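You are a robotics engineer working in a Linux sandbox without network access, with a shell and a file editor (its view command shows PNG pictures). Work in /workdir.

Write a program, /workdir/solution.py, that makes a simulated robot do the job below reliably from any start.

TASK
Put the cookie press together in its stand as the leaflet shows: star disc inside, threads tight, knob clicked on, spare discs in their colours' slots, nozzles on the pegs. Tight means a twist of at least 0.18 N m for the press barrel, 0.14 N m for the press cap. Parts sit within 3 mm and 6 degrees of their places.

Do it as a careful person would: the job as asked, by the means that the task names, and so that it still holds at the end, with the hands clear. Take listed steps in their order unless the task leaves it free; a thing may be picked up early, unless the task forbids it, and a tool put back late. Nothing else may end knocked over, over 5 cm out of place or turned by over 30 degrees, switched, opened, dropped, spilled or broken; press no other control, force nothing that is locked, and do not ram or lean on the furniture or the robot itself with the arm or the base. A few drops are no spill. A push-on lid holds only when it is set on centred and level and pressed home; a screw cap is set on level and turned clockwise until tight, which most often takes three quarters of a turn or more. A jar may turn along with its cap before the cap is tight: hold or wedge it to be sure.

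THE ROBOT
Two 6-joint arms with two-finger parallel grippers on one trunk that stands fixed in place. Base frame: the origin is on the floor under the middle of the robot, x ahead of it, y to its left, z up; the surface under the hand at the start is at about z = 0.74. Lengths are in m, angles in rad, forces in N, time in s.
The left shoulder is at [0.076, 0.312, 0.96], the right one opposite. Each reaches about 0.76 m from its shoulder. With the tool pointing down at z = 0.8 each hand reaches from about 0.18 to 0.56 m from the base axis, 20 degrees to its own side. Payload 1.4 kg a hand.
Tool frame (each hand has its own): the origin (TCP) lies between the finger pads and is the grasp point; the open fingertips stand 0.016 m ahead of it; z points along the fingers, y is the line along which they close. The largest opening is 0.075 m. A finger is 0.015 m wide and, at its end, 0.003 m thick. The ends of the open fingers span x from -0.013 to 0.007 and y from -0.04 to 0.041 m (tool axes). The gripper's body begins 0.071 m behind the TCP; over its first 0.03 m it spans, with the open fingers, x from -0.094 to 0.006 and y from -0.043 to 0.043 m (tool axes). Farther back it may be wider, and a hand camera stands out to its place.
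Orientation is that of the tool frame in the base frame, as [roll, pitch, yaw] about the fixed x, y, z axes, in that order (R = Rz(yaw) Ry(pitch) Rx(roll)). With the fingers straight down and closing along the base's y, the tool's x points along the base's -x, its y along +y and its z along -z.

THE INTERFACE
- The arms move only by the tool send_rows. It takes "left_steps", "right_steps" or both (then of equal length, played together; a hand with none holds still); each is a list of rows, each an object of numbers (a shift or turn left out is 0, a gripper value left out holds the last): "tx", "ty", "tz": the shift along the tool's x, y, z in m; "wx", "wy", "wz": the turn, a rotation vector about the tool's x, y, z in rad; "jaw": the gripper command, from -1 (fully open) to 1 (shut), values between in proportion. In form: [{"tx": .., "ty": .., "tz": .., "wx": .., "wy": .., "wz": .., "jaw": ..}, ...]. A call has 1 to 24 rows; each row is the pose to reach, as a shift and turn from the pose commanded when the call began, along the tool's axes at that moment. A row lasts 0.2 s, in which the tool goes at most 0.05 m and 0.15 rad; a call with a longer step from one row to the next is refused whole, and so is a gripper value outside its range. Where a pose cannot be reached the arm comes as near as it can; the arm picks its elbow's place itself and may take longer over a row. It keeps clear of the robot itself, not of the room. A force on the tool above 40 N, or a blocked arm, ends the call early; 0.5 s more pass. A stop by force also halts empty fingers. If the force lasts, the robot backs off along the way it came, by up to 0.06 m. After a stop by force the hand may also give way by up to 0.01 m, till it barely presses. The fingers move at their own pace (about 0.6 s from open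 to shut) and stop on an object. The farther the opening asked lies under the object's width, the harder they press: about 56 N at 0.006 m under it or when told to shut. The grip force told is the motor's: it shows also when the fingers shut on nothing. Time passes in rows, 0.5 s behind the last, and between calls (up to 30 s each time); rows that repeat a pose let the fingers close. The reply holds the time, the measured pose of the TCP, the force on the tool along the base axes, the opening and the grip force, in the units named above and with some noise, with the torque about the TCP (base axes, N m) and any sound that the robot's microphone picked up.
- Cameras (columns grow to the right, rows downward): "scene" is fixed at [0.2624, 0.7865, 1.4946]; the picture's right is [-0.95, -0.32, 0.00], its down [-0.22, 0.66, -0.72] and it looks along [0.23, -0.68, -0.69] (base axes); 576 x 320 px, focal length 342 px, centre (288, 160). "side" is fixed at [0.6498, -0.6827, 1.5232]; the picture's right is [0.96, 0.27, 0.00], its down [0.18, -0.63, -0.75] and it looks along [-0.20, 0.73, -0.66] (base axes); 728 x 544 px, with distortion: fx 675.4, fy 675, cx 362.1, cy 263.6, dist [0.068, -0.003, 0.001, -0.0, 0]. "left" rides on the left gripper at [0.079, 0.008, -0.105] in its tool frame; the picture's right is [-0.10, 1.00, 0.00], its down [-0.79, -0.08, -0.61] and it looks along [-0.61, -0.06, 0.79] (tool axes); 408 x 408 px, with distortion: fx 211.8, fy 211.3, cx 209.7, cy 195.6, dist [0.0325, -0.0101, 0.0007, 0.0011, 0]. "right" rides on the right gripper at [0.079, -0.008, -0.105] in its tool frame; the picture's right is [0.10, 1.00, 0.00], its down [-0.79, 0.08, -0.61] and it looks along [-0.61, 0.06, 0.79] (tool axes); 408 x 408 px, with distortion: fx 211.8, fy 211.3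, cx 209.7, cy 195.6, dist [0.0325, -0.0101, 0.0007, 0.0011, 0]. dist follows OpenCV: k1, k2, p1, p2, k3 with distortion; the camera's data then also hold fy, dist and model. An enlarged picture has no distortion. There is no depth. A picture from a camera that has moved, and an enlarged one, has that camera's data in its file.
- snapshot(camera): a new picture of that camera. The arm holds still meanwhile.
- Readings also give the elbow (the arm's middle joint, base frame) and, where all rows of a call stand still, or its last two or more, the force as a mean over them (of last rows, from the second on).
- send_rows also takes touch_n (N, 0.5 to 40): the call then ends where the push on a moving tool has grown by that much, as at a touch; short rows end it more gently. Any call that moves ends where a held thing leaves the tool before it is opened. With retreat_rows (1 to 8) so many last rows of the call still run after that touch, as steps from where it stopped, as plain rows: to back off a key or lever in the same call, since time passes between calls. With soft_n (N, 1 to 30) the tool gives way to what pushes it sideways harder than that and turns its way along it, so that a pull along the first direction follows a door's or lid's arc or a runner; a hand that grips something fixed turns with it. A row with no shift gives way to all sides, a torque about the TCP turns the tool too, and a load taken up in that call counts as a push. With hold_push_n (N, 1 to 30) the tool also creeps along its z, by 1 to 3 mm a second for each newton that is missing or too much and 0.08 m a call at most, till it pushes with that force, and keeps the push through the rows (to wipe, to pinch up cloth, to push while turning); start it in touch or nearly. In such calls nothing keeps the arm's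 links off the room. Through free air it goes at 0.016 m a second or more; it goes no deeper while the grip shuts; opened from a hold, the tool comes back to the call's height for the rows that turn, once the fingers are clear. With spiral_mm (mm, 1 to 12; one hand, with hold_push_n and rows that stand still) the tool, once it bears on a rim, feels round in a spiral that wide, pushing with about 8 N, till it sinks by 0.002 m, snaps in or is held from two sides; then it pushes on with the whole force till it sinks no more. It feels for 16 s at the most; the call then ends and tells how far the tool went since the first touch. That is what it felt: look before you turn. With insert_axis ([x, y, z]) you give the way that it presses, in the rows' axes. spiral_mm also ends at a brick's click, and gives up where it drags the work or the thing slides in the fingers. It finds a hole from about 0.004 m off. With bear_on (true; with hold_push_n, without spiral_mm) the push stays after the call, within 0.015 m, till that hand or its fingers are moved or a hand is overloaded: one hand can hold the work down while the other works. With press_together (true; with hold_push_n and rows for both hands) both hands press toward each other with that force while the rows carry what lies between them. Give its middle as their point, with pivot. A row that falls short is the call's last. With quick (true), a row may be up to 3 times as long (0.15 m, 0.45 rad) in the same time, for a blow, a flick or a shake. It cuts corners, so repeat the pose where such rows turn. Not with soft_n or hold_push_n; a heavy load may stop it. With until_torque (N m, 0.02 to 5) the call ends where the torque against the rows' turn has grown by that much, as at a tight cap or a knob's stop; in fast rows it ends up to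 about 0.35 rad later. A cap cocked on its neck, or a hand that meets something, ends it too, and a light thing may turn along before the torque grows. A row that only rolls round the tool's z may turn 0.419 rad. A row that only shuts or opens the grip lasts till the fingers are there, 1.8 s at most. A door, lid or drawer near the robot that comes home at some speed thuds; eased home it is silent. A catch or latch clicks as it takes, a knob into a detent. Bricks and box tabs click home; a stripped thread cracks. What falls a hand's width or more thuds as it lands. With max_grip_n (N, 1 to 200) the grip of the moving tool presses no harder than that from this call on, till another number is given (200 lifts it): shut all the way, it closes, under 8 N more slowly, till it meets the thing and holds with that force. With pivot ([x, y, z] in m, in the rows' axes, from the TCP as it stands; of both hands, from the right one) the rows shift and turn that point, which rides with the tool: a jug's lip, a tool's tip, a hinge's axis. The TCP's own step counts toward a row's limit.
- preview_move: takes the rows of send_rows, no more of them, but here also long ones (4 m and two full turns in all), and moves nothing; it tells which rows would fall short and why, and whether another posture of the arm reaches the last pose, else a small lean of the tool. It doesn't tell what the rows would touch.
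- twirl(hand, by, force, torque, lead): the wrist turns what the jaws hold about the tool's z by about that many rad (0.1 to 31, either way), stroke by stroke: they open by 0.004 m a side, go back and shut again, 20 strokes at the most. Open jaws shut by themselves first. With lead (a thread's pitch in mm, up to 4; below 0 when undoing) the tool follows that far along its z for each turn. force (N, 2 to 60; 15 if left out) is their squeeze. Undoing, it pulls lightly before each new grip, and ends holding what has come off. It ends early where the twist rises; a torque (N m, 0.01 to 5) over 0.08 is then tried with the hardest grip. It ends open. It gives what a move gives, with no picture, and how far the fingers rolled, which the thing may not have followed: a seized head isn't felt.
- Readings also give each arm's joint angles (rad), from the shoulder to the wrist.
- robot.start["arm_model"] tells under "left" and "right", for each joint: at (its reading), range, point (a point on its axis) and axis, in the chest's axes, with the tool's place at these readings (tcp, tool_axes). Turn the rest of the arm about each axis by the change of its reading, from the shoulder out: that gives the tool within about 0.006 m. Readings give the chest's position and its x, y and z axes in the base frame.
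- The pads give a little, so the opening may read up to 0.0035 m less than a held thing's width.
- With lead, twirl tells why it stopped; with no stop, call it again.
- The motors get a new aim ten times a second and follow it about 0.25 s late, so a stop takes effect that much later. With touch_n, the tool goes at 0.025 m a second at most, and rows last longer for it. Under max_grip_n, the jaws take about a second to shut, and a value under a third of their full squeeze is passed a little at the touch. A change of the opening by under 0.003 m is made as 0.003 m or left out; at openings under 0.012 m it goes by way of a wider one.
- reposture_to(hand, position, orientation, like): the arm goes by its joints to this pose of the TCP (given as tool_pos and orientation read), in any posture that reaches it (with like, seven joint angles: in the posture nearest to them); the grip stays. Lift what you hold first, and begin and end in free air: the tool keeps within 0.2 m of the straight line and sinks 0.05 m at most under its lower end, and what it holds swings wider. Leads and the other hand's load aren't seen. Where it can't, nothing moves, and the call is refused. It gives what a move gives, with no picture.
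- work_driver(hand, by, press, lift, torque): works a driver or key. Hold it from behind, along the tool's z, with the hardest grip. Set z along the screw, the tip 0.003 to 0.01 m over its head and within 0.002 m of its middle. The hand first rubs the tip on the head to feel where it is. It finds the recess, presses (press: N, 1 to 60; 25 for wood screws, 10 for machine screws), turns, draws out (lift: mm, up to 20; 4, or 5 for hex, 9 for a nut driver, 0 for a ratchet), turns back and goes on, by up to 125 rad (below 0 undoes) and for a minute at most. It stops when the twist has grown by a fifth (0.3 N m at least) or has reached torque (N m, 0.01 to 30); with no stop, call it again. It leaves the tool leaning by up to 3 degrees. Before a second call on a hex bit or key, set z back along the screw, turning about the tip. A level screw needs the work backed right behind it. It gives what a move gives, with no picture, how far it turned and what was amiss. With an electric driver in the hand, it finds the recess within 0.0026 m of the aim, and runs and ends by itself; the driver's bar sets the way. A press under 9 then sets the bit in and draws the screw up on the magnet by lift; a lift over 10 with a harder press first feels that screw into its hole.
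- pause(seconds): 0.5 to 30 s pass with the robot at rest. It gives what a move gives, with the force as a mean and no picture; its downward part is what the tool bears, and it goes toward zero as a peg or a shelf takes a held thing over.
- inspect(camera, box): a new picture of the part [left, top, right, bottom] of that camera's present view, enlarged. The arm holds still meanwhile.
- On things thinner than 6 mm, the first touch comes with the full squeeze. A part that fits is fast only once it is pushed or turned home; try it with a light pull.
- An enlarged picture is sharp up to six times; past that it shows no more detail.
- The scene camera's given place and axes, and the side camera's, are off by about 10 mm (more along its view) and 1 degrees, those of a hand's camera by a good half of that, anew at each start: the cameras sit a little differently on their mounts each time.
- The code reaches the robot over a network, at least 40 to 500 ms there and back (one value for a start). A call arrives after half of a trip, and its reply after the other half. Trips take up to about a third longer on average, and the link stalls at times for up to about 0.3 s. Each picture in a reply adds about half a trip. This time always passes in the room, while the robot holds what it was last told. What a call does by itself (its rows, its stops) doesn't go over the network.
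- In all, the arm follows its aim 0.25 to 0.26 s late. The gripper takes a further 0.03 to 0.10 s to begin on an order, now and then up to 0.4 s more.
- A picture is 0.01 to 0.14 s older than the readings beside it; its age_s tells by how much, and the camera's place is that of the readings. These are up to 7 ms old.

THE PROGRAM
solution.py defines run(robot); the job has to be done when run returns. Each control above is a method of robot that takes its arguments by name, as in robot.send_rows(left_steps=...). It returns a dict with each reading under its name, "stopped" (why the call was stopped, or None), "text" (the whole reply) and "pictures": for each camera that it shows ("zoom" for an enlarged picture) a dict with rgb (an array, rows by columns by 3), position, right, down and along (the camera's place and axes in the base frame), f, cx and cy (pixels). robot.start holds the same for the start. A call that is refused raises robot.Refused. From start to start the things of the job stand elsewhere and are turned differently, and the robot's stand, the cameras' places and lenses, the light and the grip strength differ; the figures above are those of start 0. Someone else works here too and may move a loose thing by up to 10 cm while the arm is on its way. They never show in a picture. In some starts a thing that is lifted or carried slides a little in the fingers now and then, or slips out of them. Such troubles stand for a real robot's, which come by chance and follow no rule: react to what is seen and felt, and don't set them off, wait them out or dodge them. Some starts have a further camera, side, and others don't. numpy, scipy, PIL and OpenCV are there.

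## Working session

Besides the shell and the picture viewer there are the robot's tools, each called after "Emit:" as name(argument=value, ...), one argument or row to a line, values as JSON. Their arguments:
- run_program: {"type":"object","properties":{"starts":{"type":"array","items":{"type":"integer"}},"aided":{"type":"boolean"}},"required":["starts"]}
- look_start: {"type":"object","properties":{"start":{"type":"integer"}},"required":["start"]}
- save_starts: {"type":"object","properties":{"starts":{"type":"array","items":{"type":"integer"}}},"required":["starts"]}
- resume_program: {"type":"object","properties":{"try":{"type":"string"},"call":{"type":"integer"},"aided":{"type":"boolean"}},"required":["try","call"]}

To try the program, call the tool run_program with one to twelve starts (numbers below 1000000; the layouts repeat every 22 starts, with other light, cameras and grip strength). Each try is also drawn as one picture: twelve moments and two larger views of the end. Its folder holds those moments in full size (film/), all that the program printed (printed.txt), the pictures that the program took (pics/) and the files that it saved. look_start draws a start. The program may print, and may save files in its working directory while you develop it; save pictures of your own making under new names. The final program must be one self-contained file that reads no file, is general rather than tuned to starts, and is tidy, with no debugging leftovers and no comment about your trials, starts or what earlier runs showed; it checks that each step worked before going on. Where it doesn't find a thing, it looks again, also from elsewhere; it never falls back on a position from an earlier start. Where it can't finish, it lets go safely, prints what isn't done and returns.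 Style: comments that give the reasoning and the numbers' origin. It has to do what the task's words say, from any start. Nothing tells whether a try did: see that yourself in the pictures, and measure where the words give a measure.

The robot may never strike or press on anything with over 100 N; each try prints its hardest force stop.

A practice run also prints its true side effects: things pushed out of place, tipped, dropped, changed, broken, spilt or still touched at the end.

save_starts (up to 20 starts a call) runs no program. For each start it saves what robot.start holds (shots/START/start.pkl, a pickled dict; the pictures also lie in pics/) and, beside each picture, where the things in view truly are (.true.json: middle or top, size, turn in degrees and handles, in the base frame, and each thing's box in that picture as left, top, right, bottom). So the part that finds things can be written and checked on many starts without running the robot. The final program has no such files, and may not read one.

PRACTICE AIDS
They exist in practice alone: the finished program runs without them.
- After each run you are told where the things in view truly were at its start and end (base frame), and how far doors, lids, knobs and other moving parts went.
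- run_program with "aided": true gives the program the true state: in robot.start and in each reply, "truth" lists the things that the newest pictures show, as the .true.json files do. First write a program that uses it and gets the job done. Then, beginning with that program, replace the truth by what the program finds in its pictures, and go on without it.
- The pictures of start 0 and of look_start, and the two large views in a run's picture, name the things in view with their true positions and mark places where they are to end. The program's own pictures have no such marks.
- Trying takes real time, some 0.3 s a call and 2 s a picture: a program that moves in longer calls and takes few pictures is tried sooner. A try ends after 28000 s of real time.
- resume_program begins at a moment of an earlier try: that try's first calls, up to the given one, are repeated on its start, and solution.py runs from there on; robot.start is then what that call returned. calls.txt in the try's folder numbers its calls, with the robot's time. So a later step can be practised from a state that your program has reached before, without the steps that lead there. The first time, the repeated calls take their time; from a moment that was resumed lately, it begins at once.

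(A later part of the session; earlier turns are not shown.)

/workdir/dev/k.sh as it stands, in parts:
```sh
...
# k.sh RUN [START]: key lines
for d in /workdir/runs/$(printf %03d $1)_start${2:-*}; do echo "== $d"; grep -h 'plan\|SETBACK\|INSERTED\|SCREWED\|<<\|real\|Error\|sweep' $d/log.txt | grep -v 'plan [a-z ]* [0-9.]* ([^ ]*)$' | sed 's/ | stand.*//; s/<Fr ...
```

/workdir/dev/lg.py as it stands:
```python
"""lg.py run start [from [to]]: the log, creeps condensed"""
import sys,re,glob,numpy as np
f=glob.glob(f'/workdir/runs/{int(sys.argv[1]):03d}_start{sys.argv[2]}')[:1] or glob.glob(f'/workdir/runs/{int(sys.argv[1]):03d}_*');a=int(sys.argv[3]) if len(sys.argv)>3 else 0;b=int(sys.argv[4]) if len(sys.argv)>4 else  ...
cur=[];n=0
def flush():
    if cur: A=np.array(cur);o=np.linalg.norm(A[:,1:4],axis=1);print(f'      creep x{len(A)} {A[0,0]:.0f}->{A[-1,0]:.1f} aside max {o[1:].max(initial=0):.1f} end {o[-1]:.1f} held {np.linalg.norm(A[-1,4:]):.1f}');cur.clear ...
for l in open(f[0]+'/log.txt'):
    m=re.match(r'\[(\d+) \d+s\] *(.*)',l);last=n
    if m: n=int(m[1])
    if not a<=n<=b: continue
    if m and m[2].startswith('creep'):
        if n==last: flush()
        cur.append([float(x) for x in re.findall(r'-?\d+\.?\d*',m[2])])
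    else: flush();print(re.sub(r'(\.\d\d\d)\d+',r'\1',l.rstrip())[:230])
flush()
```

```bash
cd /workdir && python3 dev/lg.py 044 111 | tail -62 | cut -c1-170 | grep -vE "found (leaf|first|second|third|red|green|blue)"
```

```text
      creep x8 25->0.3 aside max 1.4 end 0.9 held 0.0
[961 976s] gripped 0.056 0.058 23.7
[963 978s] spot cap 1 0.839 93 [ 0. -0.3 -0.3 -0.4 -1.5 -0. ]
[963 978s] plan cap 0.135 (0.59,0.06,t0)
[967 988s] spot stand 1 0.817 138 [ 0.6 -0.3 0.8 0.1 0.1 -0.1]
[969 988s] spot plunger 2 0.555 76 [-0.8 0.7 0.5 -0.8 -0.2 0. ]
[971 988s] spot barrel 2 0.679 310 [-2. 1. 1.3 0. 0.7 0. ]
[973 988s] spot cap 2 0.561 146 [-1.6 1. 0.4 -0.2 0.2 -0. ]
[973 988s] askew [ 3.8 -0.6 -51.6 0.1 -0.3 0. ] [-0.8 1.6 0. ] cap [0.586, 0.057, 0.901] y7 t0
      creep x6 14->1.0 aside max 3.2 end 0.7 held 0.0
[979 993s] spot stand 1 0.817 147 [1.5 0.7 1.6 0.1 0.1 0.1]
[981 993s] spot cap 2 0.574 143 [ 0.1 -0. 0.1 0.1 0.7 0. ]
[981 993s] askew [ -0.1 1.3 -38.3 -0.3 -1.6 0. ] [-0.8 1.6 0. ] cap [0.59, 0.055, 0.887] y7 t1
      creep x2 0->-0.1 aside max 0.4 end 0.4 held 0.0
[983 994s] spot stand 1 0.795 146 [1.9 1.7 1.3 0. 0.1 0.1]
[985 994s] spot cap 2 0.567 144 [ 0.1 -0. -0.1 0.1 -0.6 -0. ]
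[985 994s] askew [ -0.1 1.3 -38.1 -0.5 -0.9 0. ] [-0.8 1.6 0. ] cap [0.59, 0.055, 0.887] y7 t1
      creep x5 0->-3.3 aside max 1.3 end 0.6 held 0.0
[990 998s] spot stand 1 0.804 145 [1.7 1.7 0.6 0.1 0.1 0.1]
[992 998s] spot cap 2 0.561 143 [ 1.2 -0.9 -0.4 -0.4 -0.2 0. ]
[992 998s] askew [ -1.1 1.2 -34.9 -0.2 -0.9 0. ] [-0.8 1.6 0. ] cap [0.589, 0.056, 0.884] y7 t1
      creep x3 -3->-5.3 aside max 1.7 end 0.3 held 0.0
      creep x12 30->-0.3 aside max 2.1 end 0.1 held 0.0
[1006 1009s]   push 0 0.675 [ 0.3 -1.7 0.7] [ 0.1 -0.1] [-0.3 0. -0.1] [ 3.5 -0.9 4. ]
[1007 1010s]   push 0 0.659 [ 0.6 -1.3 0.7] [ 0.1 -0. ] [-0.4 -0. -0.1] [ 1.7 -1.3 4.5]
[1008 1011s]   push 2 0.941 [ 0.3 -1.3 0.1] [ 0.1 -0. ] [-0.3 -0.2 -0.2] [ 1.1 -1. 6.2]
[1013 1016s] spot stand 1 0.827 150 [ 0.9 -0.5 1.8 0.1 -0. -0. ]
[1015 1016s] spot cap 2 0.512 165 [-0.6 3.5 1.5 -0.2 -0.3 0. ]
[1017 1016s] wider cap 0.502 166 [ -0.8 3.6 1.5 -0.1 -0.3 -11. ]
[1017 1016s] INSERTED cap [-1.4 3. 8.3 -0.7 -0.3 0. ] cap [0.589, 0.057, 0.85] y7 t0 | stand [0.589, 0.056, 0.756] y-94 t0
[1017 1016s] SETBACK cap the cap does not sit right [<FrameSummary file solution.py, line 2393 in run>, <FrameSummary file solution.py, line 2348 in fit>]
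[1055 1038s] found stand 0.831 [591.1 60.8 755.1] [-0. 0. 10.]
[1055 1038s] found barrel 0.707 [591.2 61.6 816.6] [ 0. 0.1 10. ]
[1055 1038s] found plunger 0.503 [675.7 196. 754.3] [ 1.7 9.7 -1.5]
[1065 1079s] found plunger 0.494 [589.6 59. 819.3] [ 0.4 0.5 10. ]
[1075 1120s] found plunger 0.555 [590.3 58.8 819.6] [ 0.3 0.6 10. ]
[1075 1120s] found ring 0.724 [590.9 61.5 767.9] [-0. -0.1 10. ]
[1075 1120s] found cap 0.759 [591.4 61.5 849.9] [ 0.1 0. 10. ]
[1075 1120s] found star disc 0.0 None None
[1085 1159s] found star disc 0.0 None None
[1095 1171s] found star disc 0.0 None None
[1105 1185s] found star disc 0.0 None None
[1105 1185s] found knob 0.851 [ 451.2 -126.5 761.2] [ 0.9 -0.3 10. ]
[1105 1185s] arrow 0.135 0.037
[1105 1185s] arrow 0.347 0.071
[1105 1185s] arrow 0.285 0.039
[1105 1185s] arrow 0.378 0.07
[1105 1185s] arrow 0.0 0.0
[1105 1185s] arrow 0.011 0.049
[1105 1185s] arrow 0.0 0.0
[1105 1185s] arrow 0.0 0.033
[1105 1185s] arrow 0.0 0.0
[1105 1185s] real 2362 in calls 1825 cpu 331 MB 700
```

```bash
cd /workdir && for a in "122 1450 1480" "118 1185 1209" "123 1280 1307"; do echo == $a; python3 dev/lg.py 044 $a | cut -c1-175 | grep -vE "spot stand" | tail -24; done
```

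```text
== 122 1450 1480
[1458 1571s]   push 4 6.991 [-1.4 0.8 5.4] [-0.5 0.3] [ 0.3 -0.2 -0. ] [-3.9 -4.5 2.2]
[1459 1572s]   push 6 7.198 [-1.8 1.1 4.9] [-0.5 0.3] [ 0.4 -0.2 0. ] [-4.6 -3.5 5.9]
[1460 1574s]   push 8 7.526 [-1.3 1. 4.4] [-0.3 0.3] [ 0.4 -0.1 -0. ] [-0.8 0.2 8.5]
[1461 1574s]   push 10 7.718 [-1.1 0.4 3.8] [-0.3 0.3] [ 0.4 0. -0.1] [ 0.9 0.4 10.5]
[1462 1576s]   push 12 7.672 [-1.3 1. 2.9] [-0.3 0.3] [ 0.4 0. -0. ] [ 1. 0.9 13.5]
[1463 1576s]   push 14 7.348 [-2.2 0.8 1.8] [-0.3 0.3] [0.4 0. 0. ] [-2.2 -1.6 14.6]
[1464 1578s]   push 16 7.359 [-1.7 0.2 1. ] [0.1 0.3] [ 0.4 0.2 -0.1] [-4.2 -3.7 16.3]
[1465 1579s]   push 18 7.438 [-2.3 0.8 0.2] [0.2 0.3] [0.3 0.2 0. ] [-0.5 0.3 19.5]
[1466 1580s]   push 20 7.135 [-2.2 -0.1 -0.9] [0.7 0.3] [ 0.3 0.3 -0.1] [-1.8 -0.7 20.1]
[1467 1581s]   push 22 5.870 [-3.4 -0.7 -3. ] [1.1 0.3] [-0.1 0.8 -0. ] [-3.2 -1.7 22.2]
[1468 1582s]   push 22 5.67 [-2.7 -0.6 -3.2] [2.2 0.3] [-0.1 0.8 -0.1] [-3.8 -1.7 23.2]
[1469 1582s]   push 24 5.329 [-3.5 -0.6 -4.4] [2.9 0.3] [-0.2 1. -0. ] [-0.9 -0.4 27. ]
[1470 1584s]   push 26 0.923 [-4.5 -1.1 -9.7] [4.1 0.3] [-0.7 1.5 0. ] [-3.1 -2.6 25.2]
[1471 1584s]   push 26 -0.168 [ -4. -1.1 -10.8] [5.9 0.3] [-0.7 1.5 -0. ] [-2.4 -1. 27.6]
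[1472 1585s]   push 26 -0.402 [ -3.8 -1.4 -11. ] [7.4 0.3] [-0.7 1.5 -0.1] [-4.6 -3. 27.1]
[1473 1586s]   push 28 -0.015 [ -3.7 -0.7 -11.5] [8.8 0.3] [-0.7 1.8 0. ] [-2.6 -0.4 30. ]
[1474 1587s]   push 30 -0.080 [ -4. -1. -12.4] [10.2 0.3] [-0.9 2.1 0.1] [-5.3 -1.7 31.2]
[1475 1588s]   push 32 0.120 [ -3.7 -0.5 -13. ] [11.7 0.3] [-1. 2.2 0.1] [-3.7 -1.1 33.6]
[1476 1590s]    << send_rows stops so far: 1, the hardest at 140 N | stopped in row 2 (right hand): the force on the tool passed its limit at 140 N (the readings are from afte
[1477 1590s]    << reposture_to stops so far: 1, the hardest at 140 N
[1478 1591s]    << send_rows heard: thud | stops so far: 1, the hardest at 140 N
[1479 1594s]    << send_rows stops so far: 1, the hardest at 140 N
[1479 1594s] SETBACK knob the right arm was stopped: stopped in row 2 (right hand): the force on the tool passed its limit at 140 N (the readings are from after the stop); the
[1480 1596s]    << send_rows stops so far: 1, the hardest at 140 N
== 118 1185 1209
[1187 1264s]   push 4 10.369 [0.7 0.3 8.8] [1.7 1.2] [-0.3 -0.2 -0.1] [-2.4 -2.3 4.9]
[1188 1266s]   push 6 10.432 [ 0.7 -0.1 8. ] [1.7 1.2] [-0.3 -0.2 -0. ] [-4. -2.5 8.6]
[1189 1267s]   push 8 10.192 [ 0.2 -0.2 7. ] [1.7 1.2] [-0.4 0. 0. ] [-5. -3.4 9.3]
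[1190 1268s]   push 10 10.607 [ 0. -0.1 6.6] [1.7 1.2] [-0.4 -0. 0. ] [-0.7 -0.8 12.1]
[1191 1269s]   push 12 10.258 [-1.1 -0.3 5.5] [1.7 1.2] [-0.5 -0. 0. ] [-3.5 -2.8 13.2]
[1192 1270s]   push 14 10.109 [-1. -1.2 4.5] [1.7 1.2] [-0.7 0.5 0. ] [-3.2 -2. 16.4]
[1193 1272s]   push 16 9.947 [-2.1 -0.8 3.6] [1.7 1.2] [-0.7 0.3 0.1] [-4.7 -2.9 18.4]
[1194 1273s]   push 18 8.883 [-2.5 -2. 1.7] [2.1 1.2] [-0.9 0.8 0.1] [-3.5 -3.1 21.7]
[1195 1274s]   push 18 9.604 [-2.3 -0.9 2.4] [2.6 1.5] [-1. 0.7 0.2] [-4.3 -3.3 21.5]
[1196 1275s]   push 20 8.182 [-3.3 -2. 0.2] [3.1 1.5] [-1.2 1.1 0.1] [-1.4 -2. 24.5]
[1197 1276s]   push 20 5.973 [-3.4 -2.3 -2. ] [4.2 1.8] [-1.3 1.3 0.1] [-4.3 -3.4 22.9]
[1198 1276s]   push 20 4.715 [-3.4 -2.7 -3.3] [5.3 2.3] [-1.4 1.4 0. ] [-2.8 -2.5 23.5]
[1199 1277s]   push 20 2.390 [-3.1 -3.1 -5.6] [6.5 3. ] [-1.6 1.6 -0. ] [-4.9 -4.1 24. ]
[1200 1278s]   push 20 2.402 [-2.2 -2.5 -5.6] [7.4 4. ] [-1.6 1.6 -0. ] [-6. -3.9 23.8]
[1201 1279s]   push 22 2.395 [-3.2 -2.2 -6.4] [7.8 4.6] [-1.8 1.8 0.1] [-6.2 -5.1 26.8]
[1202 1280s]   push 24 2.430 [-3.3 -2.6 -7.2] [8.9 5. ] [-1.9 2. 0.2] [-3.7 -3. 29.5]
[1203 1282s]   push 26 2.412 [-4.3 -2.5 -8. ] [9.9 5.7] [-2.2 2.3 0.2] [-5.6 -3.5 31.2]
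[1204 1283s]   push 28 2.649 [-4.3 -2.4 -8.5] [11.6 6.3] [-2.5 2.8 0.2] [-6.5 -4.1 33. ]
[1205 1284s]    << send_rows stops so far: 1 | stopped in row 3 (right hand): the arm was blocked; the commanded pose is now the measured one
[1206 1285s]    << reposture_to stops so far: 1
[1207 1286s]    << send_rows stops so far: 1
[1208 1289s]    << send_rows stops so far: 1
[1208 1289s] SETBACK knob the right arm was stopped: stopped in row 3 (right hand): the arm was blocked; the commanded pose is now the measured one [<FrameSummary file solutio
[1209 1292s]    << send_rows stops so far: 1
== 123 1280 1307
[1281 1364s] spot knob 2 0.659 63 [-0.5 0.1 -0.2 0.1 0.8 -0. ]
[1281 1364s] askew [ -0.3 -0.5 -13. 0.2 -1.1 0. ] [-0.3 2. 0. ] knob [0.559, 0.122, 0.891] y60 t5
      creep x7 8->7.3 aside max 3.6 end 2.0 held 0.6
[1289 1371s]   push 0 11.933 [ 0.9 1.5 12. ] [1.4 1.5] [ 0.5 -0.3 0.1] [-1. -0.2 0.5]
[1290 1372s]   push 2 11.579 [ 0.5 1.8 10.8] [1.4 1.5] [ 0.3 -0.2 0.2] [-5.3 -3.3 2.2]
[1291 1374s]   push 4 11.775 [ 0.7 2. 10.2] [1.4 1.3] [ 0.3 -0.2 0.2] [ 0.7 -0.2 7. ]
[1292 1375s]   push 6 11.614 [0.5 1.9 9.2] [1.4 1. ] [ 0.1 -0.1 0.2] [0.3 0.1 8. ]
[1293 1376s]   push 8 11.455 [0.1 2. 8.3] [1.4 0.8] [ 0. -0. 0.3] [-1.1 0.2 10.5]
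[1294 1377s]   push 10 11.434 [-0.4 2.3 7.5] [1.4 0.5] [ 0.2 -0.1 0.3] [ 0.8 1.4 12.9]
[1295 1378s]   push 12 10.468 [-0.7 0.8 5.7] [ 1.4 -0. ] [-0. -0. 0.3] [ 0.3 0.5 15.5]
[1296 1380s]   push 14 10.098 [-1.4 0.5 4.5] [ 1.4 -0. ] [-0.2 0.3 0.3] [-0.9 -0.6 16.6]
[1297 1381s]   push 16 9.696 [-2.7 1.7 3.3] [ 1.4 -0. ] [-0.3 0.3 0.5] [-4.2 -3.3 17.8]
[1298 1382s]   push 18 7.141 [-2.8 -0.5 -0.2] [ 2.1 -0.1] [-0.7 0.7 0.4] [-2.8 -1.5 20.3]
[1299 1383s]   push 18 6.85 [-2.3 -0.4 -0.4] [ 2.9 -0.1] [-0.6 0.6 0.4] [-1.6 -1.7 22.9]
[1300 1384s]   push 20 6.738 [-2.4 -0.7 -1.4] [ 3.4 -0.1] [-0.7 0.7 0.4] [-2.3 -0.7 23.1]
[1301 1385s]   push 22 0.794 [-3.6 -1.2 -8.2] [ 3.9 -0.1] [-1.2 1.2 0.5] [-0.8 0.4 25. ]
[1302 1386s]   push 22 0.244 [-3.2 -1. -8.7] [ 5.2 -0.1] [-1. 1.1 0.5] [-2.6 -1.7 25.9]
[1303 1388s]    << send_rows stops so far: 1 | stopped in row 3 (right hand): the arm was blocked; the commanded pose is now the measured one
[1304 1388s]    << reposture_to stops so far: 1
[1305 1390s]    << send_rows heard: thud | stops so far: 1
[1306 1392s]    << send_rows stops so far: 1
[1306 1392s] SETBACK knob the right arm was stopped: stopped in row 3 (right hand): the arm was blocked; the commanded pose is now the measured one [<FrameSummary file solutio
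[1307 1394s]    << send_rows stops so far: 1
```

```bash
cd /workdir && for a in "044 122" "044 118" "044 123" "044 119" "044 120" "044 121" "044 124" "043 110" "043 112" "043 113" "043 114" "043 115" "043 116" "043 117"; do echo == $a; python3 dev/lg.py $a | awk '/CHECKPOINT knob/{f=1} f' | grep -E "plan knob.*38/|askew|spot plunger|push|snap|INSERTED|SETBACK" | awk '/push/{if(!p){print};p=1;last=$0;next} {if(p)print last;p=0} /askew/{a=$0;k=1;if(1)print;next} {print}' | sed 's/^\[[0-9]* [0-9]*s\]//; s/| stand.*//; s/\[<Frame.*//' | awk '/askew/{a=$0;next} {if(a)print a;a=""; print}' | cut -c1-112 | grep -v snap; done
```

```text
== 044 122
 plan knob 0.174 R38/30 (0.48,0.03,t0)
 spot plunger 2 0.71 41 [-0.1 0. 0.4 0.1 -0.1 0. ]
 askew [ -0. -0.7 -14.3 1.3 -1.4 0. ] [-0.4 -0.2 0. ] knob [0.479, 0.037, 0.892] y38 t62
   push 0 11.448 [-0.1 0.2 11.5] [-0.2 0.9] [ 0. -0.3 0. ] [5.6 4.1 3.1]
   push 32 0.120 [ -3.7 -0.5 -13. ] [11.7 0.3] [-1. 2.2 0.1] [-3.7 -1.1 33.6]
 SETBACK knob the right arm was stopped: stopped in row 2 (right hand): the force on the tool passed its limit a
 plan knob 2.18 L38/-142 R38/30 (0.48,0.03,t0)
 plan knob 1.388 R38/30 (0.48,0.03,t0)
 spot plunger 2 0.675 52 [-0. -0.1 0.3 0.5 -0.8 0. ]
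 askew [ 0.6 0.2 -10.8 -0.2 0.1 -0. ] [-1.7 -1.1 0. ] knob [0.475, 0.034, 0.89] y-36 t0
   push 0 4.011 [0.9 1.3 4. ] [0.2 0.5] [ 0.5 -0.5 0. ] [-1.1 -0.3 0.5]
   push 13 -5.204 [ 0.8 1.1 -10.4] [-1.1 -1.5] [ 0.7 -0.3 0.1] [-2.7 -1.6 13.9]
   push 15 -5.672 [ -1. 1.8 -11.7] [-1.1 -1.5] [ 0.8 -0.3 0.1] [-1. -1.5 14.7]
   push 15 -5.672 [ -1. 1.8 -11.7] [-1.1 -1.5] [ 0.8 -0.3 0.1] [-1. -1.5 14.7]
 INSERTED knob [-0.6 -0.1 -1.9 -1.3 1.7 -0. ] knob [0.479, 0.038, 0.877] y-36 t0 
== 044 118
 plan knob 0.326 R38/45 (0.55,0.06,t0)
 spot plunger 2 0.651 54 [-0.4 -0.3 2.2 0.6 -1. 0. ]
 askew [ 0. -0.7 -12.5 0. 1. -0. ] [-2.4 -1.5 0. ] knob [0.54, 0.054, 0.891] y-48 t4
   push 0 9.973 [ 1.1 0.9 10. ] [1.7 1.2] [ 0.1 -0.9 -0.2] [-4.4 -3.7 1.2]
   push 28 2.649 [-4.3 -2.4 -8.5] [11.6 6.3] [-2.5 2.8 0.2] [-6.5 -4.1 33. ]
 SETBACK knob the right arm was stopped: stopped in row 3 (right hand): the arm was blocked; the commanded pose 
   push 0 -0.891 [ 4.1 -0.5 -0.9] [ 2.5 -0.7] [-0. -0.9 0.3] [ 2.8 -1.2 3.3]
   push 10 -0.07 [ 1.4 -0.4 -4. ] [-2.3 -0.5] [-0.3 -1.3 0.4] [ 1.8 -0.7 11.8]
   push 12 -0.615 [ 0.6 0.4 -5.4] [-2.3 -0.5] [-0.2 -1.1 0.4] [ 1.4 -0.7 15.3]
   push 12 -0.615 [ 0.6 0.4 -5.4] [-2.3 -0.5] [-0.2 -1.1 0.4] [ 1.4 -0.7 15.3]
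 INSERTED knob [ 0.5 -0.2 -1.9 -0.3 -0.6 -0. ] knob [0.546, 0.059, 0.877] y-45 t0 
== 044 123
 plan knob 0.379 R38/52 (0.56,0.11,t0)
 spot plunger 2 0.607 52 [-0.1 0.2 0.1 -0.9 -0.1 0. ]
 askew [ -0.3 -0.5 -13. 0.2 -1.1 0. ] [-0.3 2. 0. ] knob [0.559, 0.122, 0.891] y60 t5
   push 0 11.933 [ 0.9 1.5 12. ] [1.4 1.5] [ 0.5 -0.3 0.1] [-1. -0.2 0.5]
   push 22 0.244 [-3.2 -1. -8.7] [ 5.2 -0.1] [-1. 1.1 0.5] [-2.6 -1.7 25.9]
 SETBACK knob the right arm was stopped: stopped in row 3 (right hand): the arm was blocked; the commanded pose 
 plan knob 3.365 L38/-112 R38/52 (0.57,0.11,t0)
 plan knob 1.526 R38/52 (0.57,0.11,t0)
 spot plunger 2 0.664 53 [ 0.2 -0.1 -0.2 0.1 0.5 -0. ]
 askew [ -0.4 0.6 -15.3 -0.7 0.4 -0. ] [ 1.2 -0.3 0. ] knob [0.562, 0.116, 0.893] y63 t2
   push 0 -0.117 [-1.4 0.1 -0.2] [-0.1 -1.1] [ 0.4 -0.3 0.2] [-5.3 -4.7 0.4]
   push 10 -2.612 [-1.7 -0. -6.6] [ 0.5 -1.1] [0.1 0.2 0.5] [-0.9 -1.8 12.6]
   push 12 -4.179 [-3.8 -0.6 -8.9] [ 0.7 -1.1] [-0.3 0.5 0.6] [-3.3 -2. 14.5]
   push 12 -4.179 [-3.8 -0.6 -8.9] [ 0.7 -1.1] [-0.3 0.5 0.6] [-3.3 -2. 14.5]
 INSERTED knob [ 0.9 -0.3 -1.6 2.1 -0.1 0. ] knob [0.561, 0.118, 0.877] y64 t0 
== 044 119
 plan knob 0.261 R38/30 (0.46,0.07,t0)
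 spot plunger 2 0.642 52 [-0.1 -0. 0.3 0. 0.3 -0. ]
 askew [ 0.3 0.4 -15.2 0.9 -1. 0. ] [ 0.5 -0. 0. ] knob [0.461, 0.073, 0.893] y98 t1
   push 0 0.380 [ 0.9 -0.1 0.4] [-0.3 -0.5] [-0.2 0.1 0. ] [4.2 3.1 3.1]
   push 10 0.091 [-0.6 -0.6 -3.9] [-0.3 -0.5] [-0. -0.2 0.1] [ 1.5 2. 13.1]
   push 12 -0.289 [-1. -1.8 -5.1] [-0.3 -0.5] [-0.3 0. 0.1] [-1.7 -1.6 13.1]
   push 12 -0.289 [-1. -1.8 -5.1] [-0.3 -0.5] [-0.3 0. 0.1] [-1.7 -1.6 13.1]
 INSERTED knob [ 1. 0.5 -0. -0.7 -1.2 -0. ] knob [0.462, 0.075, 0.877] y98 t0 
== 044 120
 plan knob 0.103 R38/22 (0.49,-0.03,t0)
 spot plunger 2 0.730 53 [-0.1 -0. 0.4 0.1 -0.1 -0. ]
 askew [ -0.1 0.7 -15.3 -0. -0.3 -0. ] [-0.3 -0.2 0. ] knob [0.485, -0.03, 0.894] y-176 t2
   push 0 -0.399 [-0. -0.1 -0.4] [-0.2 -0.1] [0.1 0.2 0. ] [-1.4 -0.3 -1. ]
   push 10 0.646 [-0.4 -0.8 -3.3] [-0.2 -0.1] [ 0.1 -0.1 0. ] [ 1.7 1. 11.9]
   push 12 0.275 [-1.1 -1. -4.5] [-0.2 -0.1] [0. 0.1 0. ] [-1.6 -1.7 11.6]
   push 12 0.275 [-1.1 -1. -4.5] [-0.2 -0.1] [0. 0.1 0. ] [-1.6 -1.7 11.6]
 INSERTED knob [ 0.3 0.5 -1.7 -0.5 2.6 0. ] knob [0.486, -0.029, 0.877] y-176 t0 
== 044 121
 plan knob 0.191 R38/38 (0.49,0.08,t0)
 spot plunger 2 0.631 52 [-0. -0.2 0.6 0.1 -0. -0. ]
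 askew [ -1.3 0.7 -14.6 -0.8 0.1 0. ] [-0.1 -0.4 0. ] knob [0.499, 0.075, 0.893] y-134 t1
   push 0 0.818 [-0.1 -1.4 0.8] [-0.1 -0.7] [0.2 0.3 0.1] [-3. -3.2 -1.5]
   push 12 -0.417 [-1.3 0.6 -5.2] [-0.1 -0.7] [0.5 0.3 0.3] [ 0.1 -0.5 14.8]
   push 14 -1.443 [-2.2 -0.4 -7. ] [-0.1 -0.7] [0.4 0.4 0.3] [ 0.5 -0.3 16.9]
   push 14 -1.443 [-2.2 -0.4 -7. ] [-0.1 -0.7] [0.4 0.4 0.3] [ 0.5 -0.3 16.9]
 INSERTED knob [ 1.3 1.3 -1.7 -0.4 2.3 0. ] knob [0.498, 0.076, 0.877] y-134 t0 
== 044 124
 plan knob 0.130 L38/22 (0.48,0.18,t0)
 spot plunger 2 0.747 53 [-0. -0.1 0.2 0.1 0.1 -0. ]
 askew [ 0.6 -0.4 -14.9 -0.1 -0.2 0. ] [ 0.2 -0.3 0. ] knob [0.473, 0.185, 0.893] y-6 t2
   push 0 -0.423 [-0.3 0.3 -0.4] [-0.5 0.8] [-0.1 -0.1 0.1] [-0.3 -1.1 -0.5]
   push 8 0.158 [-0.5 0.1 -3. ] [-0.5 0.8] [-0.1 -0.2 0.1] [-0.7 -0.5 9.9]
   push 10 -0.294 [-1.5 0.3 -4.3] [-0.5 0.8] [-0. 0. 0.1] [-1.7 0.7 12.9]
   push 10 -0.294 [-1.5 0.3 -4.3] [-0.5 0.8] [-0. 0. 0.1] [-1.7 0.7 12.9]
 INSERTED knob [ 0.7 -0.5 -1.8 0.1 3.4 -0. ] knob [0.475, 0.184, 0.877] y-6 t0 
== 043 110
 plan knob 0.178 L38/30 (0.46,0.11,t0)
 spot plunger 2 0.754 52 [-0.2 0. 1.7 0.2 -0.3 0. ]
 askew [ 0.1 -0.2 -15.1 -0.1 0.3 -0. ] [-0.8 -0.4 0. ] knob [0.464, 0.109, 0.894] y90 t2
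   push 0 0.598 [-0.9 0.3 0.6] [ 0. -0.1 -0.1] [-2.3 1.1 0.4]
   push 10 -0.602 [-0.3 -0.4 -4.6] [-0. -0.1 -0.1] [-2. 0.6 12.1]
   push 12 -1.023 [-1.1 0. -5.8] [ 0. 0. -0.1] [-1.5 0.8 13.6]
   push 12 -1.023 [-1.1 0. -5.8] [ 0. 0. -0.1] [-1.5 0.8 13.6]
 INSERTED knob [ 0.6 -1. -1.7 0.8 2.4 -0. ] knob [0.466, 0.108, 0.877] y90 t0 
== 043 112
 plan knob 0.143 R38/30 (0.42,0.05,t0)
 spot plunger 2 0.713 53 [-0. -0.3 0.4 -0.1 -0.1 -0. ]
 askew [ -0.4 0.3 -16.3 -0. 0.3 0. ] [-0.3 -0.2 0. ] knob [0.438, 0.049, 0.895] y109 t2
   push 0 0.332 [ 0. -0.8 0.3] [ 0.1 -0.4 -0. ] [-2.4 -2.6 -0.3]
   push 10 -1.521 [-0.3 -0.1 -5.5] [ 0.2 -0.2 0.1] [-1.3 -0.2 12.7]
   push 12 -1.901 [-1.4 -0.3 -6.7] [ 0.1 -0.1 0.2] [ 0.4 0.5 16.2]
   push 12 -1.901 [-1.4 -0.3 -6.7] [ 0.1 -0.1 0.2] [ 0.4 0.5 16.2]
 INSERTED knob [-0.1 0.1 -1.1 -1.4 1.8 0. ] knob [0.438, 0.05, 0.877] y109 t0 
== 043 113
 plan knob 0.328 L38/45 (0.50,0.12,t0)
 spot plunger 2 0.603 52 [ 0.1 0.3 -0.2 -0.8 0.9 0. ]
 askew [ -0.1 0.2 -14.6 -2.4 -3.4 -0. ] [1.9 1.9 0. ] knob [0.503, 0.121, 0.892] y-97 t1
   push 0 1.238 [-0.6 -0.4 1.2] [-0. -0.1 -0.1] [-3. 0.1 1. ]
   push 6 0.376 [-1.6 -1.2 -2. ] [-0.1 -0.1 -0.1] [-1.2 -0.3 9.2]
   push 8 -0.181 [-2.5 -0.8 -3.4] [ 0. 0.1 -0.2] [-1.7 0.6 10.4]
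   push 8 -0.181 [-2.5 -0.8 -3.4] [ 0. 0.1 -0.2] [-1.7 0.6 10.4]
 INSERTED knob [ 0.5 0.5 -1.5 -1.8 1.5 0. ] knob [0.501, 0.119, 0.877] y-97 t0 
== 043 114
 plan knob 0.268 R38/38 (0.46,0.11,t0)
 spot plunger 2 0.794 53 [ 0.1 -0.1 0.6 -0.2 0.1 -0. ]
 askew [ 0.6 0.1 -13.3 0.3 -0.4 0. ] [0.3 0.2 0. ] knob [0.456, 0.111, 0.891] y-93 t3
   push 0 1.447 [0.5 0.1 1.4] [ 0.1 0. -0.2] [1.6 1.2 3.2]
   push 6 0.956 [ 0.4 -0.9 -1.4] [-0.1 -0.3 -0.1] [ 0.3 -0.5 9.8]
   push 8 0.383 [-1.1 -2.3 -2.8] [-0.4 0.1 -0.1] [-1.1 -1.1 10.8]
   push 8 0.383 [-1.1 -2.3 -2.8] [-0.4 0.1 -0.1] [-1.1 -1.1 10.8]
 INSERTED knob [ 0.3 -0.2 -1.4 2.1 1.2 0. ] knob [0.456, 0.111, 0.877] y-93 t0 
== 043 115
 plan knob 0.130 R38/30 (0.48,-0.02,t0)
 spot plunger 2 0.637 54 [-0.2 -0.1 0.3 -0.2 -0. -0. ]
 askew [ 0. -0.8 -15.1 0.4 -0. 0. ] [-0.2 0.3 0. ] knob [0.479, -0.014, 0.894] y100 t2
   push 0 -0.899 [ 0.4 -1.1 -0.9] [-0.3 -0.1 -0.2] [-3. -0.6 0.1]
   push 10 -0.902 [-0.1 0.2 -4.9] [-0. -0.4 -0. ] [-0.1 -0.3 13.2]
   push 12 -1.171 [-0.8 -1. -6. ] [-0.1 -0.2 0. ] [ 1.6 0.2 17. ]
   push 12 -1.171 [-0.8 -1. -6. ] [-0.1 -0.2 0. ] [ 1.6 0.2 17. ]
 INSERTED knob [ 0.6 0.3 -1.3 0.1 2.5 0. ] knob [0.481, -0.015, 0.877] y100 t0 
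== 043 116
 plan knob 0.198 L38/38 (0.58,0.16,t0)
 spot plunger 2 0.608 52 [ 0.3 0.1 -0.1 -0.3 0.9 0. ]
 askew [ -0.9 0.4 -13.5 -1.7 -3.4 0. ] [2.2 0.8 0. ] knob [0.571, 0.173, 0.892] y61 t0
   push 0 1.040 [-0.3 -0.7 1. ] [-0.2 -0.2 -0. ] [-0.9 -0.3 2. ]
   push 8 0.934 [-0.7 0.2 -2.3] [-0.2 -0.1 -0.1] [-4.5 0.5 11.3]
   push 10 1.087 [-1.5 0.3 -2.9] [-0.1 -0.1 -0.1] [ 0.9 0.7 14.5]
   push 10 1.087 [-1.5 0.3 -2.9] [-0.1 -0.1 -0.1] [ 0.9 0.7 14.5]
 INSERTED knob [ 1.5 -0.9 -1.4 0.7 2.2 -0. ] knob [0.571, 0.171, 0.877] y61 t0 
== 043 117
 plan knob 1.719 R38/-172 L38/22 (0.51,0.10,t0)
 plan knob 1.385 L38/22 (0.51,0.10,t0)
 spot plunger 2 0.669 53 [-0. -0.1 0.6 -0.3 -0.3 -0. ]
 askew [ 0.4 0.2 -15.1 -0.4 -0.3 -0. ] [-0.6 0.5 0. ] knob [0.517, 0.093, 0.894] y135 t2
   push 0 -0.040 [ 0.6 1.1 -0. ] [ 0.2 -0.1 0.2] [-0.6 0.3 0.9]
   push 8 -0.485 [ 1.4 0.2 -3.7] [ 0.1 -0.4 0.1] [ 1.3 -0.5 11.5]
   push 10 -1.384 [-0.3 0. -5.4] [ 0.2 -0.3 0. ] [-3. 1. 11.6]
   push 10 -1.384 [-0.3 0. -5.4] [ 0.2 -0.3 0. ] [-3. 1. 11.6]
 INSERTED knob [ 0.6 -0.7 -1.5 0.9 2.7 0. ] knob [0.519, 0.092, 0.877] y135 t0 
```

```bash
cd /workdir && for a in "122" "118" "123"; do echo == $a; python3 dev/lg.py 044 $a | awk '/CHECKPOINT knob/{f=1} f' | awk '/push/{exit} 1' | cut -c1-150 | grep -v creep; done; cat dev/vw.py; cat src/20_vision.py
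```

```text
== 122
[1363 1474s] CHECKPOINT knob
[1363 1474s] plan knob 0.174 R38/30 (0.48,0.03,t0)
[1366 1482s] spot knob 1 0.493 45 [ 0.1 0.3 0.9 0.4 -1.1 -0.7]
[1367 1482s] wider knob 0.644 43 [15.7 5. -6.5 4.8 2.7 12.2]
[1373 1488s] spot knob 1 0.490 48 [ 0.5 2. 1.3 -0.2 0.1 0. ]
[1374 1488s] wider knob 0.662 48 [ 4.1 5. -1. 2. 1. -0.8]
[1388 1500s] gripped 0.036 0.038 42.0
[1390 1502s] spot knob 1 0.677 48 [ 2.8 1.5 -0.8 2.8 -8.6 -1.6]
[1390 1502s] plan knob 0.099 (0.48,0.03,t0)
[1394 1513s] spot stand 1 0.908 149 [-0. -1.7 1.8 0.1 0.1 -0.3]
[1395 1513s] spot stand 1 0.858 140 [2.4 3.9 2.9 0. 0.1 0.1]
[1397 1513s] spot plunger 2 0.71 41 [-0.1 0. 0.4 0.1 -0.1 0. ]
[1399 1513s] spot knob 2 0.413 76 [-3.3 -4. 2.7 -1.1 1.3 0. ]
[1401 1513s] wider knob 0.496 69 [ 4.7 3.4 -2.8 14.4 -15.5 -1.4]
[1401 1513s] askew [ 7.1 10.6 -24.7 1.5 -2.2 0. ] [-0.4 -0.2 0. ] knob [0.47, 0.025, 0.903] y38 t63
[1406 1519s] spot stand 1 0.864 141 [ 2.3 4.3 3.1 -0. 0.1 0. ]
[1408 1519s] spot knob 2 0.431 78 [-1.3 -0.5 0.6 -0.5 0.2 -0.1]
[1410 1519s] wider knob 0.490 69 [-8.9 -6.4 5.2 -8.7 15.8 -0.3]
[1410 1519s] askew [ 1.2 0.7 -13.3 1.2 -1.2 0. ] [-0.4 -0.2 0. ] knob [0.477, 0.036, 0.891] y38 t62
[1416 1525s] spot stand 1 0.817 135 [ 1.9 4.1 2.1 -0.1 0.1 0. ]
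[1418 1525s] spot knob 2 0.431 79 [-0.5 -0.2 0.2 -0.4 0.6 -0.1]
[1420 1525s] wider knob 0.492 78 [ 0.1 0.9 -0.8 10.8 -8. -0.9]
[1420 1525s] askew [ -0. -0.7 -14.3 1.3 -1.4 0. ] [-0.4 -0.2 0. ] knob [0.479, 0.037, 0.892] y38 t62
== 118
[1140 1215s] CHECKPOINT knob
[1140 1215s] plan knob 0.326 R38/45 (0.55,0.06,t0)
[1143 1224s] spot knob 1 0.725 46 [-0.3 -2. 1.9 -1.4 -1.2 0.2]
[1150 1229s] spot knob 1 0.753 44 [-0.2 -1.9 0.9 -0.3 -0.1 0. ]
[1159 1237s] gripped 0.036 0.038 50.0
[1161 1239s] spot knob 1 0.787 40 [ 2.2 -1.8 -0.5 -1.2 -1.3 0.1]
[1161 1239s] plan knob 0.155 (0.55,0.06,t0)
[1165 1249s] spot stand 1 0.800 49 [-1.3 0.9 0.3 -0. 0.1 0.1]
[1167 1249s] spot plunger 2 0.651 54 [-0.4 -0.3 2.2 0.6 -1. 0. ]
[1169 1249s] spot knob 2 0.554 68 [ 1.1 0.9 -0.4 0.2 -0.7 -0. ]
[1169 1249s] askew [ -3.8 0.7 -27.6 -0.2 0.5 -0. ] [-2.4 -1.5 0. ] knob [0.544, 0.053, 0.906] y-48 t4
[1174 1254s] spot stand 1 0.822 70 [-0.8 0.6 0.5 -0. 0.1 0.2]
[1176 1254s] spot knob 2 0.575 69 [ 0.5 0.4 -0.2 0.1 -0.8 -0. ]
[1176 1254s] askew [ 0. -0.7 -12.5 0. 1. -0. ] [-2.4 -1.5 0. ] knob [0.54, 0.054, 0.891] y-48 t4
== 123
[1242 1326s] CHECKPOINT knob
[1242 1326s] plan knob 0.379 R38/52 (0.56,0.11,t0)
[1245 1334s] spot knob 1 0.929 31 [ 0.2 -1.3 1.1 -0.6 -1.1 0.1]
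[1249 1337s] spot knob 1 0.905 30 [-0.3 -2.4 -0.2 -0. 0. 0. ]
[1258 1344s] gripped 0.036 0.038 49.9
[1260 1346s] spot knob 1 0.794 34 [ 3.4 -0.5 -0.9 -0.1 -1.6 -0. ]
[1260 1346s] plan knob 0.204 (0.56,0.11,t0)
[1263 1355s] spot stand 1 0.829 140 [-1.7 -3. 2.1 0.2 0.1 -0.2]
[1265 1355s] spot plunger 2 0.607 52 [-0.1 0.2 0.1 -0.9 -0.1 0. ]
[1267 1355s] spot knob 2 0.536 67 [-1.8 -2.2 0. 0.4 -1.5 0. ]
[1269 1355s] wider knob 0.660 61 [-0.7 -5.5 1. -3.3 -4.1 -1.5]
[1269 1355s] askew [ 2.9 8.1 -29.8 3.3 3.9 -0. ] [-0.3 2. 0. ] knob [0.557, 0.112, 0.907] y60 t3
[1277 1362s] spot knob 2 0.690 61 [-0.8 0.2 -0.1 -0.1 0.1 -0.1]
[1277 1362s] askew [ 1.3 -0.3 -13.5 0.3 -0.4 0. ] [-0.3 2. 0. ] knob [0.558, 0.121, 0.891] y60 t5
[1281 1364s] spot knob 2 0.659 63 [-0.5 0.1 -0.2 0.1 0.8 -0. ]
[1281 1364s] askew [ -0.3 -0.5 -13. 0.2 -1.1 0. ] [-0.3 2. 0. ] knob [0.559, 0.122, 0.891] y60 t5
"""vw.py run n1 n2 ...: recorded views with the fitted things"""
from util import *
r=Run(eval(sys.argv[1]));ims=[]
for n in sys.argv[2:]:
    rec=r.byn[int(n.rstrip('r'))];v=r.view(rec)
    ths=[Thing(a,KINDS[a].shape if a in KINDS else {'stand':STAND,'plain board':PLAIN_BOARD,'slotted board':SLOTTED_BOARD}[a],p) for a,p in rec.get('things',[]) if not n.endswith('r')]
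    im=draw(v,ths,2);cv2.putText(im,n,(5,30),0,1,(255,255,255),2);ims.append(im)
c=min(len(ims),3 if len(ims)<10 else 4);W=1500//max(c,2);ims=[cv2.resize(i,(W,W),interpolation=cv2.INTER_AREA) for i in ims];ims+=[ims[0]*0]*(-len(ims)%c)
cv2.imwrite('/workdir/dev/m.png',np.vstack([np.hstack(ims[i:i+c]) for i in range(0,len(ims),c)]))
# --------------------------------------------------------------------------
# Matching shapes to pictures. The metal parts mirror the wood, so their
# colours say little; their edges, with their directions, say a lot.
# --------------------------------------------------------------------------

DIRECTIONS = 12  # edge directions told apart in the coarse search


class View:
    """An enlarged (so undistorted) picture, with the camera's pose."""

    def __init__(self, picture, pose, blockers=()):
        self.rgb = np.ascontiguousarray(picture["rgb"], np.uint8)
        self.focal = picture["f"]
        self.centre = np.array([picture["cx"], picture["cy"]]) - 0.5  # to array indices
        self.size = np.array(self.rgb.shape[1::-1])
        self.pose = pose
        self.blockers = list(blockers)  # the robot's links at that moment

    @property
    def eye(self):
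        return self.pose[:3, 3]

    @cached_property
    def tones(self):
        """Log colours: a step in them is a contrast, whatever the light."""
        return np.log(cv2.GaussianBlur(self.rgb.astype(np.float32), (0, 0), 0.8) + 25)

    @cached_property
    def slopes(self):
        """Gradient of the channel that changes most, and the grain's share of it."""
        tones = cv2.GaussianBlur(self.tones, (0, 0), 0.7)
        gx, gy = (cv2.Sobel(tones, -1, *order) / 8 for order in ((1, 0), (0, 1)))
        best = (gx ** 2 + gy ** 2).argmax(2)[..., None]
        gx, gy = (np.take_along_axis(g, best, 2)[..., 0] for g in (gx, gy))
        return gx, gy, max(float(np.median(np.hypot(gx, gy))), 0.003)

    @cached_property
    def edge_distances(self):
        """For each direction, the distance in half pixels to the next such edge."""
        gx, gy, grain = self.slopes
        scaled = [(g / grain * 100).clip(-30000, 30000).astype(np.int16) for g in (gx, gy)]
        edges = cv2.Canny(*scaled, 250, 450, L2gradient=True) > 0
        sector = np.arctan2(gx, -gy) / np.pi * DIRECTIONS
        maps = []
        for k in range(DIRECTIONS):
            off = np.abs((sector - k + DIRECTIONS / 2) % DIRECTIONS - DIRECTIONS / 2)
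            maps.append(cv2.distanceTransform(np.uint8(~(edges & (off < 1.2))), cv2.DIST_L2, 3))
        return np.uint8(2 * np.minimum(maps, 127) + 0.5)

    def project(self, points):
        local = (points - self.eye) @ self.pose[:3, :3]
        return local[..., :2] / np.maximum(local[..., 2:], 1e-3) * self.focal + self.centre

    def ray(self, pixels):
        flat = (np.asarray(pixels, float) - self.centre) / self.focal
        return rotate(self.pose, np.concatenate([flat, np.ones_like(flat[..., :1])], axis=-1))

    def drop(self, pixels, height):
        """Where the rays through pixels reach a height."""
        ray = self.ray(pixels)
        return self.eye + ray * (height - self.eye[2]) / np.minimum(ray[..., 2:], -1e-3)

    def frames(self, points, border=3):
        pixels = self.project(points)
        return ((pixels > border) & (pixels < self.size - 1 - border)).all(-1)

    def shows(self, points, things=()):
        shown = self.frames(points)
        for thing in (*things, *self.blockers):
            if shown.any():
                shown[shown] = ~thing.hides(self.eye, points[shown])
        return shown

    def scale(self, point):
        """Pixels per metre at a point."""
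        return self.focal / max((point - self.eye) @ self.pose[:3, 2], 0.02)

    def sample(self, pixels):
        pixels = pixels.astype(np.float32)
        return cv2.remap(self.tones, pixels[..., 0], pixels[..., 1], cv2.INTER_LINEAR,
                         borderMode=cv2.BORDER_REPLICATE)

    def colours(self, points):
        return np.exp(self.sample(self.project(points)[None])[0]) - 25

    def nearness(self, pixels, sectors, reach):
        """1 on an edge of the right direction, falling to 0 at `reach` pixels."""
        x = (pixels[..., 0] + 0.5).astype(np.int32).clip(0, self.size[0] - 1)
        y = (pixels[..., 1] + 0.5).astype(np.int32).clip(0, self.size[1] - 1)
        return (1 - (self.edge_distances[sectors, y, x] / np.float32(2 * reach)) ** 2).clip(0)


def stitch(tiles):
    """One view from overlapping ones of the same camera pose, their exposures evened out."""
    focal = tiles[0].focal
    centre = np.max([view.centre * focal / view.focal for view in tiles], axis=0) - 8
    extent = np.max([(view.size - view.centre) * focal / view.focal for view in tiles], axis=0) - 8
    size = (centre + extent).astype(int)
    total, weights = np.zeros((*size[::-1], 3), np.float32), np.full((*size[::-1], 1), 1e-9, np.float32)
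    gains = []
    for view in tiles:
        warp = np.c_[np.eye(2), -view.centre] * focal / view.focal + np.c_[np.zeros((2, 2)), centre]
        rgb = cv2.warpAffine(np.float32(view.rgb), warp, size, borderMode=cv2.BORDER_REPLICATE)
        weight = cv2.warpAffine(np.float32(np.outer(*map(np.bartlett, view.size[::-1]))), warp, size)[..., None]
        shared = ((weight > 1e-3) & (weights > 1e-3))[..., 0]
        gains.append(np.median((total[shared] / weights[shared] + 1) / (rgb[shared] + 1), 0) if gains else np.ones(3))
        total += rgb * weight * np.float32(gains[-1])
        weights += weight
    rgb = (total / weights / np.median(gains, axis=0)).clip(0, 255)
    picture = {"rgb": rgb, "f": focal, "cx": centre[0] + 0.5, "cy": centre[1] + 0.5}
    return View(picture, tiles[0].pose, tiles[0].blockers)


class Trace:
    """The visible edges of a thing in one view, and how they move with it."""

    def __init__(self, view, thing, others=()):
        points, along = thing.shape.outline(carry(inverse(thing.pose), view.eye))
        points, along = carry(thing.pose, points), rotate(thing.pose, along)
        shown = view.shows(points, [thing, *others])
        points, along = points[shown], along[shown]
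        self.view, self.count, self.points = view, len(points), points
        self.share = shown.mean() if len(shown) else 0.0
        self.scale = view.scale(thing.middle)
        self.pixels = view.project(points)
        self.along = unit(view.project(points + 1e-5 * along) - self.pixels)
        self.across = self.along[:, ::-1] * (1, -1)
        angles = np.arctan2(self.along[:, 1], self.along[:, 0])
        self.sectors = np.round(angles / np.pi * DIRECTIONS).astype(int) % DIRECTIONS
        moves = [*np.eye(3), *(np.cross(axis, points - thing.middle) for axis in np.eye(3))]
        self.rates = np.stack([(view.project(points + 1e-6 * move) - self.pixels) * 1e6 for move in moves], -1)

    def offsets(self, reach):
        """Pixels across each edge to the likeliest step in the picture, or NaN."""
        steps = np.arange(-np.ceil(reach) - 1.5, np.ceil(reach) + 1.6, 0.5)
        line = self.pixels[:, None] + self.across[:, None] * steps[:, None]
        before, on, after = (self.view.sample(line + k * self.along[:, None]) for k in (-1.5, 0, 1.5))
        tones = (before + on + after) / 3
        slope = np.linalg.norm(tones[:, 3:] - tones[:, :-3], axis=2) / 1.5
        sideways = np.linalg.norm((after - before)[:, 1:-2] + (after - before)[:, 2:-1], axis=2) / 6
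        steps = steps[2:-3] + 0.25
        left, peak, right = slope[:, :-2], slope[:, 1:-1], slope[:, 2:]
        is_edge = (peak > left) & (peak >= right) & (peak > 3 * self.view.slopes[2])
        is_edge &= sideways[:, 1:-1] < 0.6 * peak
        merit = is_edge * np.minimum(peak, 0.1) ** 0.5 * np.exp(-1.4 * (steps / reach) ** 2)
        rows, best = np.arange(self.count), merit.argmax(1)
        left, peak, right = left[rows, best], peak[rows, best], right[rows, best]
        found = steps[best] + 0.25 * (left - right) / np.minimum(left - 2 * peak + right, -1e-9)
        return np.where(merit[rows, best] > 0, found, np.nan)


@dataclass
class Match:
    thing: Thing
    score: float  # share of the visible edge points that lie on an edge
    count: int  # visible edge points
    information: np.ndarray  # inverse covariance of a step about the middle


def displaced(thing, step):
    """The thing shifted, and turned about its middle."""
    middle = shift(*thing.shape.middle)
    return thing.at(nudge(thing.pose @ middle, step) @ inverse(middle))


def traces_of(views, thing, others):
    return [trace for trace in (Trace(view, thing, others) for view in views) if trace.count >= 6]


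def rough_step(traces, freedom, rounds):
    """Shrinking random search for the step that lays the edges on the picture's."""
    random = np.random.default_rng(0)
    rates = [(trace.rates @ freedom).astype(np.float32) for trace in traces]
    sway = [np.sqrt((rate ** 2).sum((1, 2)).mean()) for rate in rates]  # pixels
    best, cover = np.zeros((1, freedom.shape[1])), np.eye(freedom.shape[1]) * 1.3
    for k in range(rounds):
        steps = best[random.integers(len(best), size=1200)] + random.normal(size=(1200, len(cover))) @ cover
        steps = np.vstack([best, steps]).astype(np.float32)
        merit = 0
        for trace, rate, pixels in zip(traces, rates, sway):
            moved = trace.pixels.astype(np.float32) + np.tensordot(steps, rate, (1, 2))
            merit = merit + trace.view.nearness(moved, trace.sectors, max(2.5, pixels * 0.6 ** (k + 1))).sum(1)
        merit = merit / sum(trace.count for trace in traces) - 0.004 * dot(steps, steps)
        best = steps[np.argsort(-merit)[:30]]
        cover = 0.6 * np.linalg.cholesky(np.cov(best.T) + 1e-4 * np.eye(len(cover))).T
    return best[:5].mean(0)


def match(views, thing, freedom, others=(), search=True):
    """Fit a thing's pose to pictures.

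    `freedom` holds the standard deviations of the pose, or in its columns the
    steps, one standard deviation long, by which the thing may be off.
    """
    freedom = np.diag(freedom) if np.ndim(freedom) == 1 else freedom
    step = np.zeros(freedom.shape[1])
    nothing = Match(thing, 0.0, 0, np.zeros((6, 6)))
    if search:
        traces = traces_of(views, thing, others)
        if not traces:
            return nothing
        step = rough_step(traces, freedom, 6).astype(float)
    for reach in (6, 4, 2.5, 2):
        traces = traces_of(views, displaced(thing, freedom @ step), others)
        if not traces:
            return nothing
        # The shapes are good to about 0.25 mm, edges are found to 0.6 pixels.
        blur = [np.hypot(0.6, 0.25 * MM * trace.scale) for trace in traces]
        offsets = np.concatenate([t.offsets(reach * max(1, b)) / b for t, b in zip(traces, blur)])
        rates = np.vstack([np.einsum("ni,nij->nj", t.across, t.rates) / b for t, b in zip(traces, blur)])
        found = np.isfinite(offsets)
        offsets, rates, start = offsets[found], rates[found], step
        lever = rates @ freedom
        for width in reach * np.array([0.8, 0.6, 0.45, 0.45, 0.45]):
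            misfit = offsets - lever @ (step - start)
            # Neighbours along an edge err together, so four count as one.
            weight = 0.25 / (1 + (misfit / width) ** 2) ** 2
            normal = lever.T * weight @ lever + np.eye(len(step))
            step = step + np.linalg.solve(normal, lever.T @ (weight * misfit) - step)
    score = np.exp(-0.25 * misfit ** 2).sum() / len(found)
    return Match(displaced(thing, freedom @ step), score, len(found), rates.T * weight @ rates)

Exception ignored on flushing sys.stdout:
BrokenPipeError: [Errno 32] Broken pipe
```

```bash
cd /workdir/dev && export OPENBLAS_NUM_THREADS=1; python3 vw.py "(44,122)" 1367 1398 1399 && cp m.png a.png && python3 vw.py "(44,118)" 1166 1175 1176 && cp m.png b.png && python3 vw.py "(44,123)" 1265 1280 1281 && python3 -c "
import cv2,numpy as np
cv2.imwrite('m.png',cv2.resize(np.vstack([cv2.imread(f) for f in('a.png','b.png','m.png')]),(1290,1290),interpolation=cv2.INTER_AREA))"; cd ..; python3 dev/lg.py 044 122 | grep "found knob"
```

```text
[105 144s] found knob 0.805 [ 623.6 -277. 761.4] [ 0.3 -0.8 10. ]
[211 264s] found knob 0.783 [ 623.1 -276.7 761.4] [ 0.3 -0.9 10. ]
[311 357s] found knob 0.800 [ 624. -277.1 761. ] [ 0.3 -1. 10. ]
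[1518 1619s] found knob 0.804 [595. 110.9 753. ] [ -0.1 -0.1 -10. ]
[1651 1755s] found knob 0.737 [475.2 26.2 876.7] [-0.3 -0.2 10. ]
```

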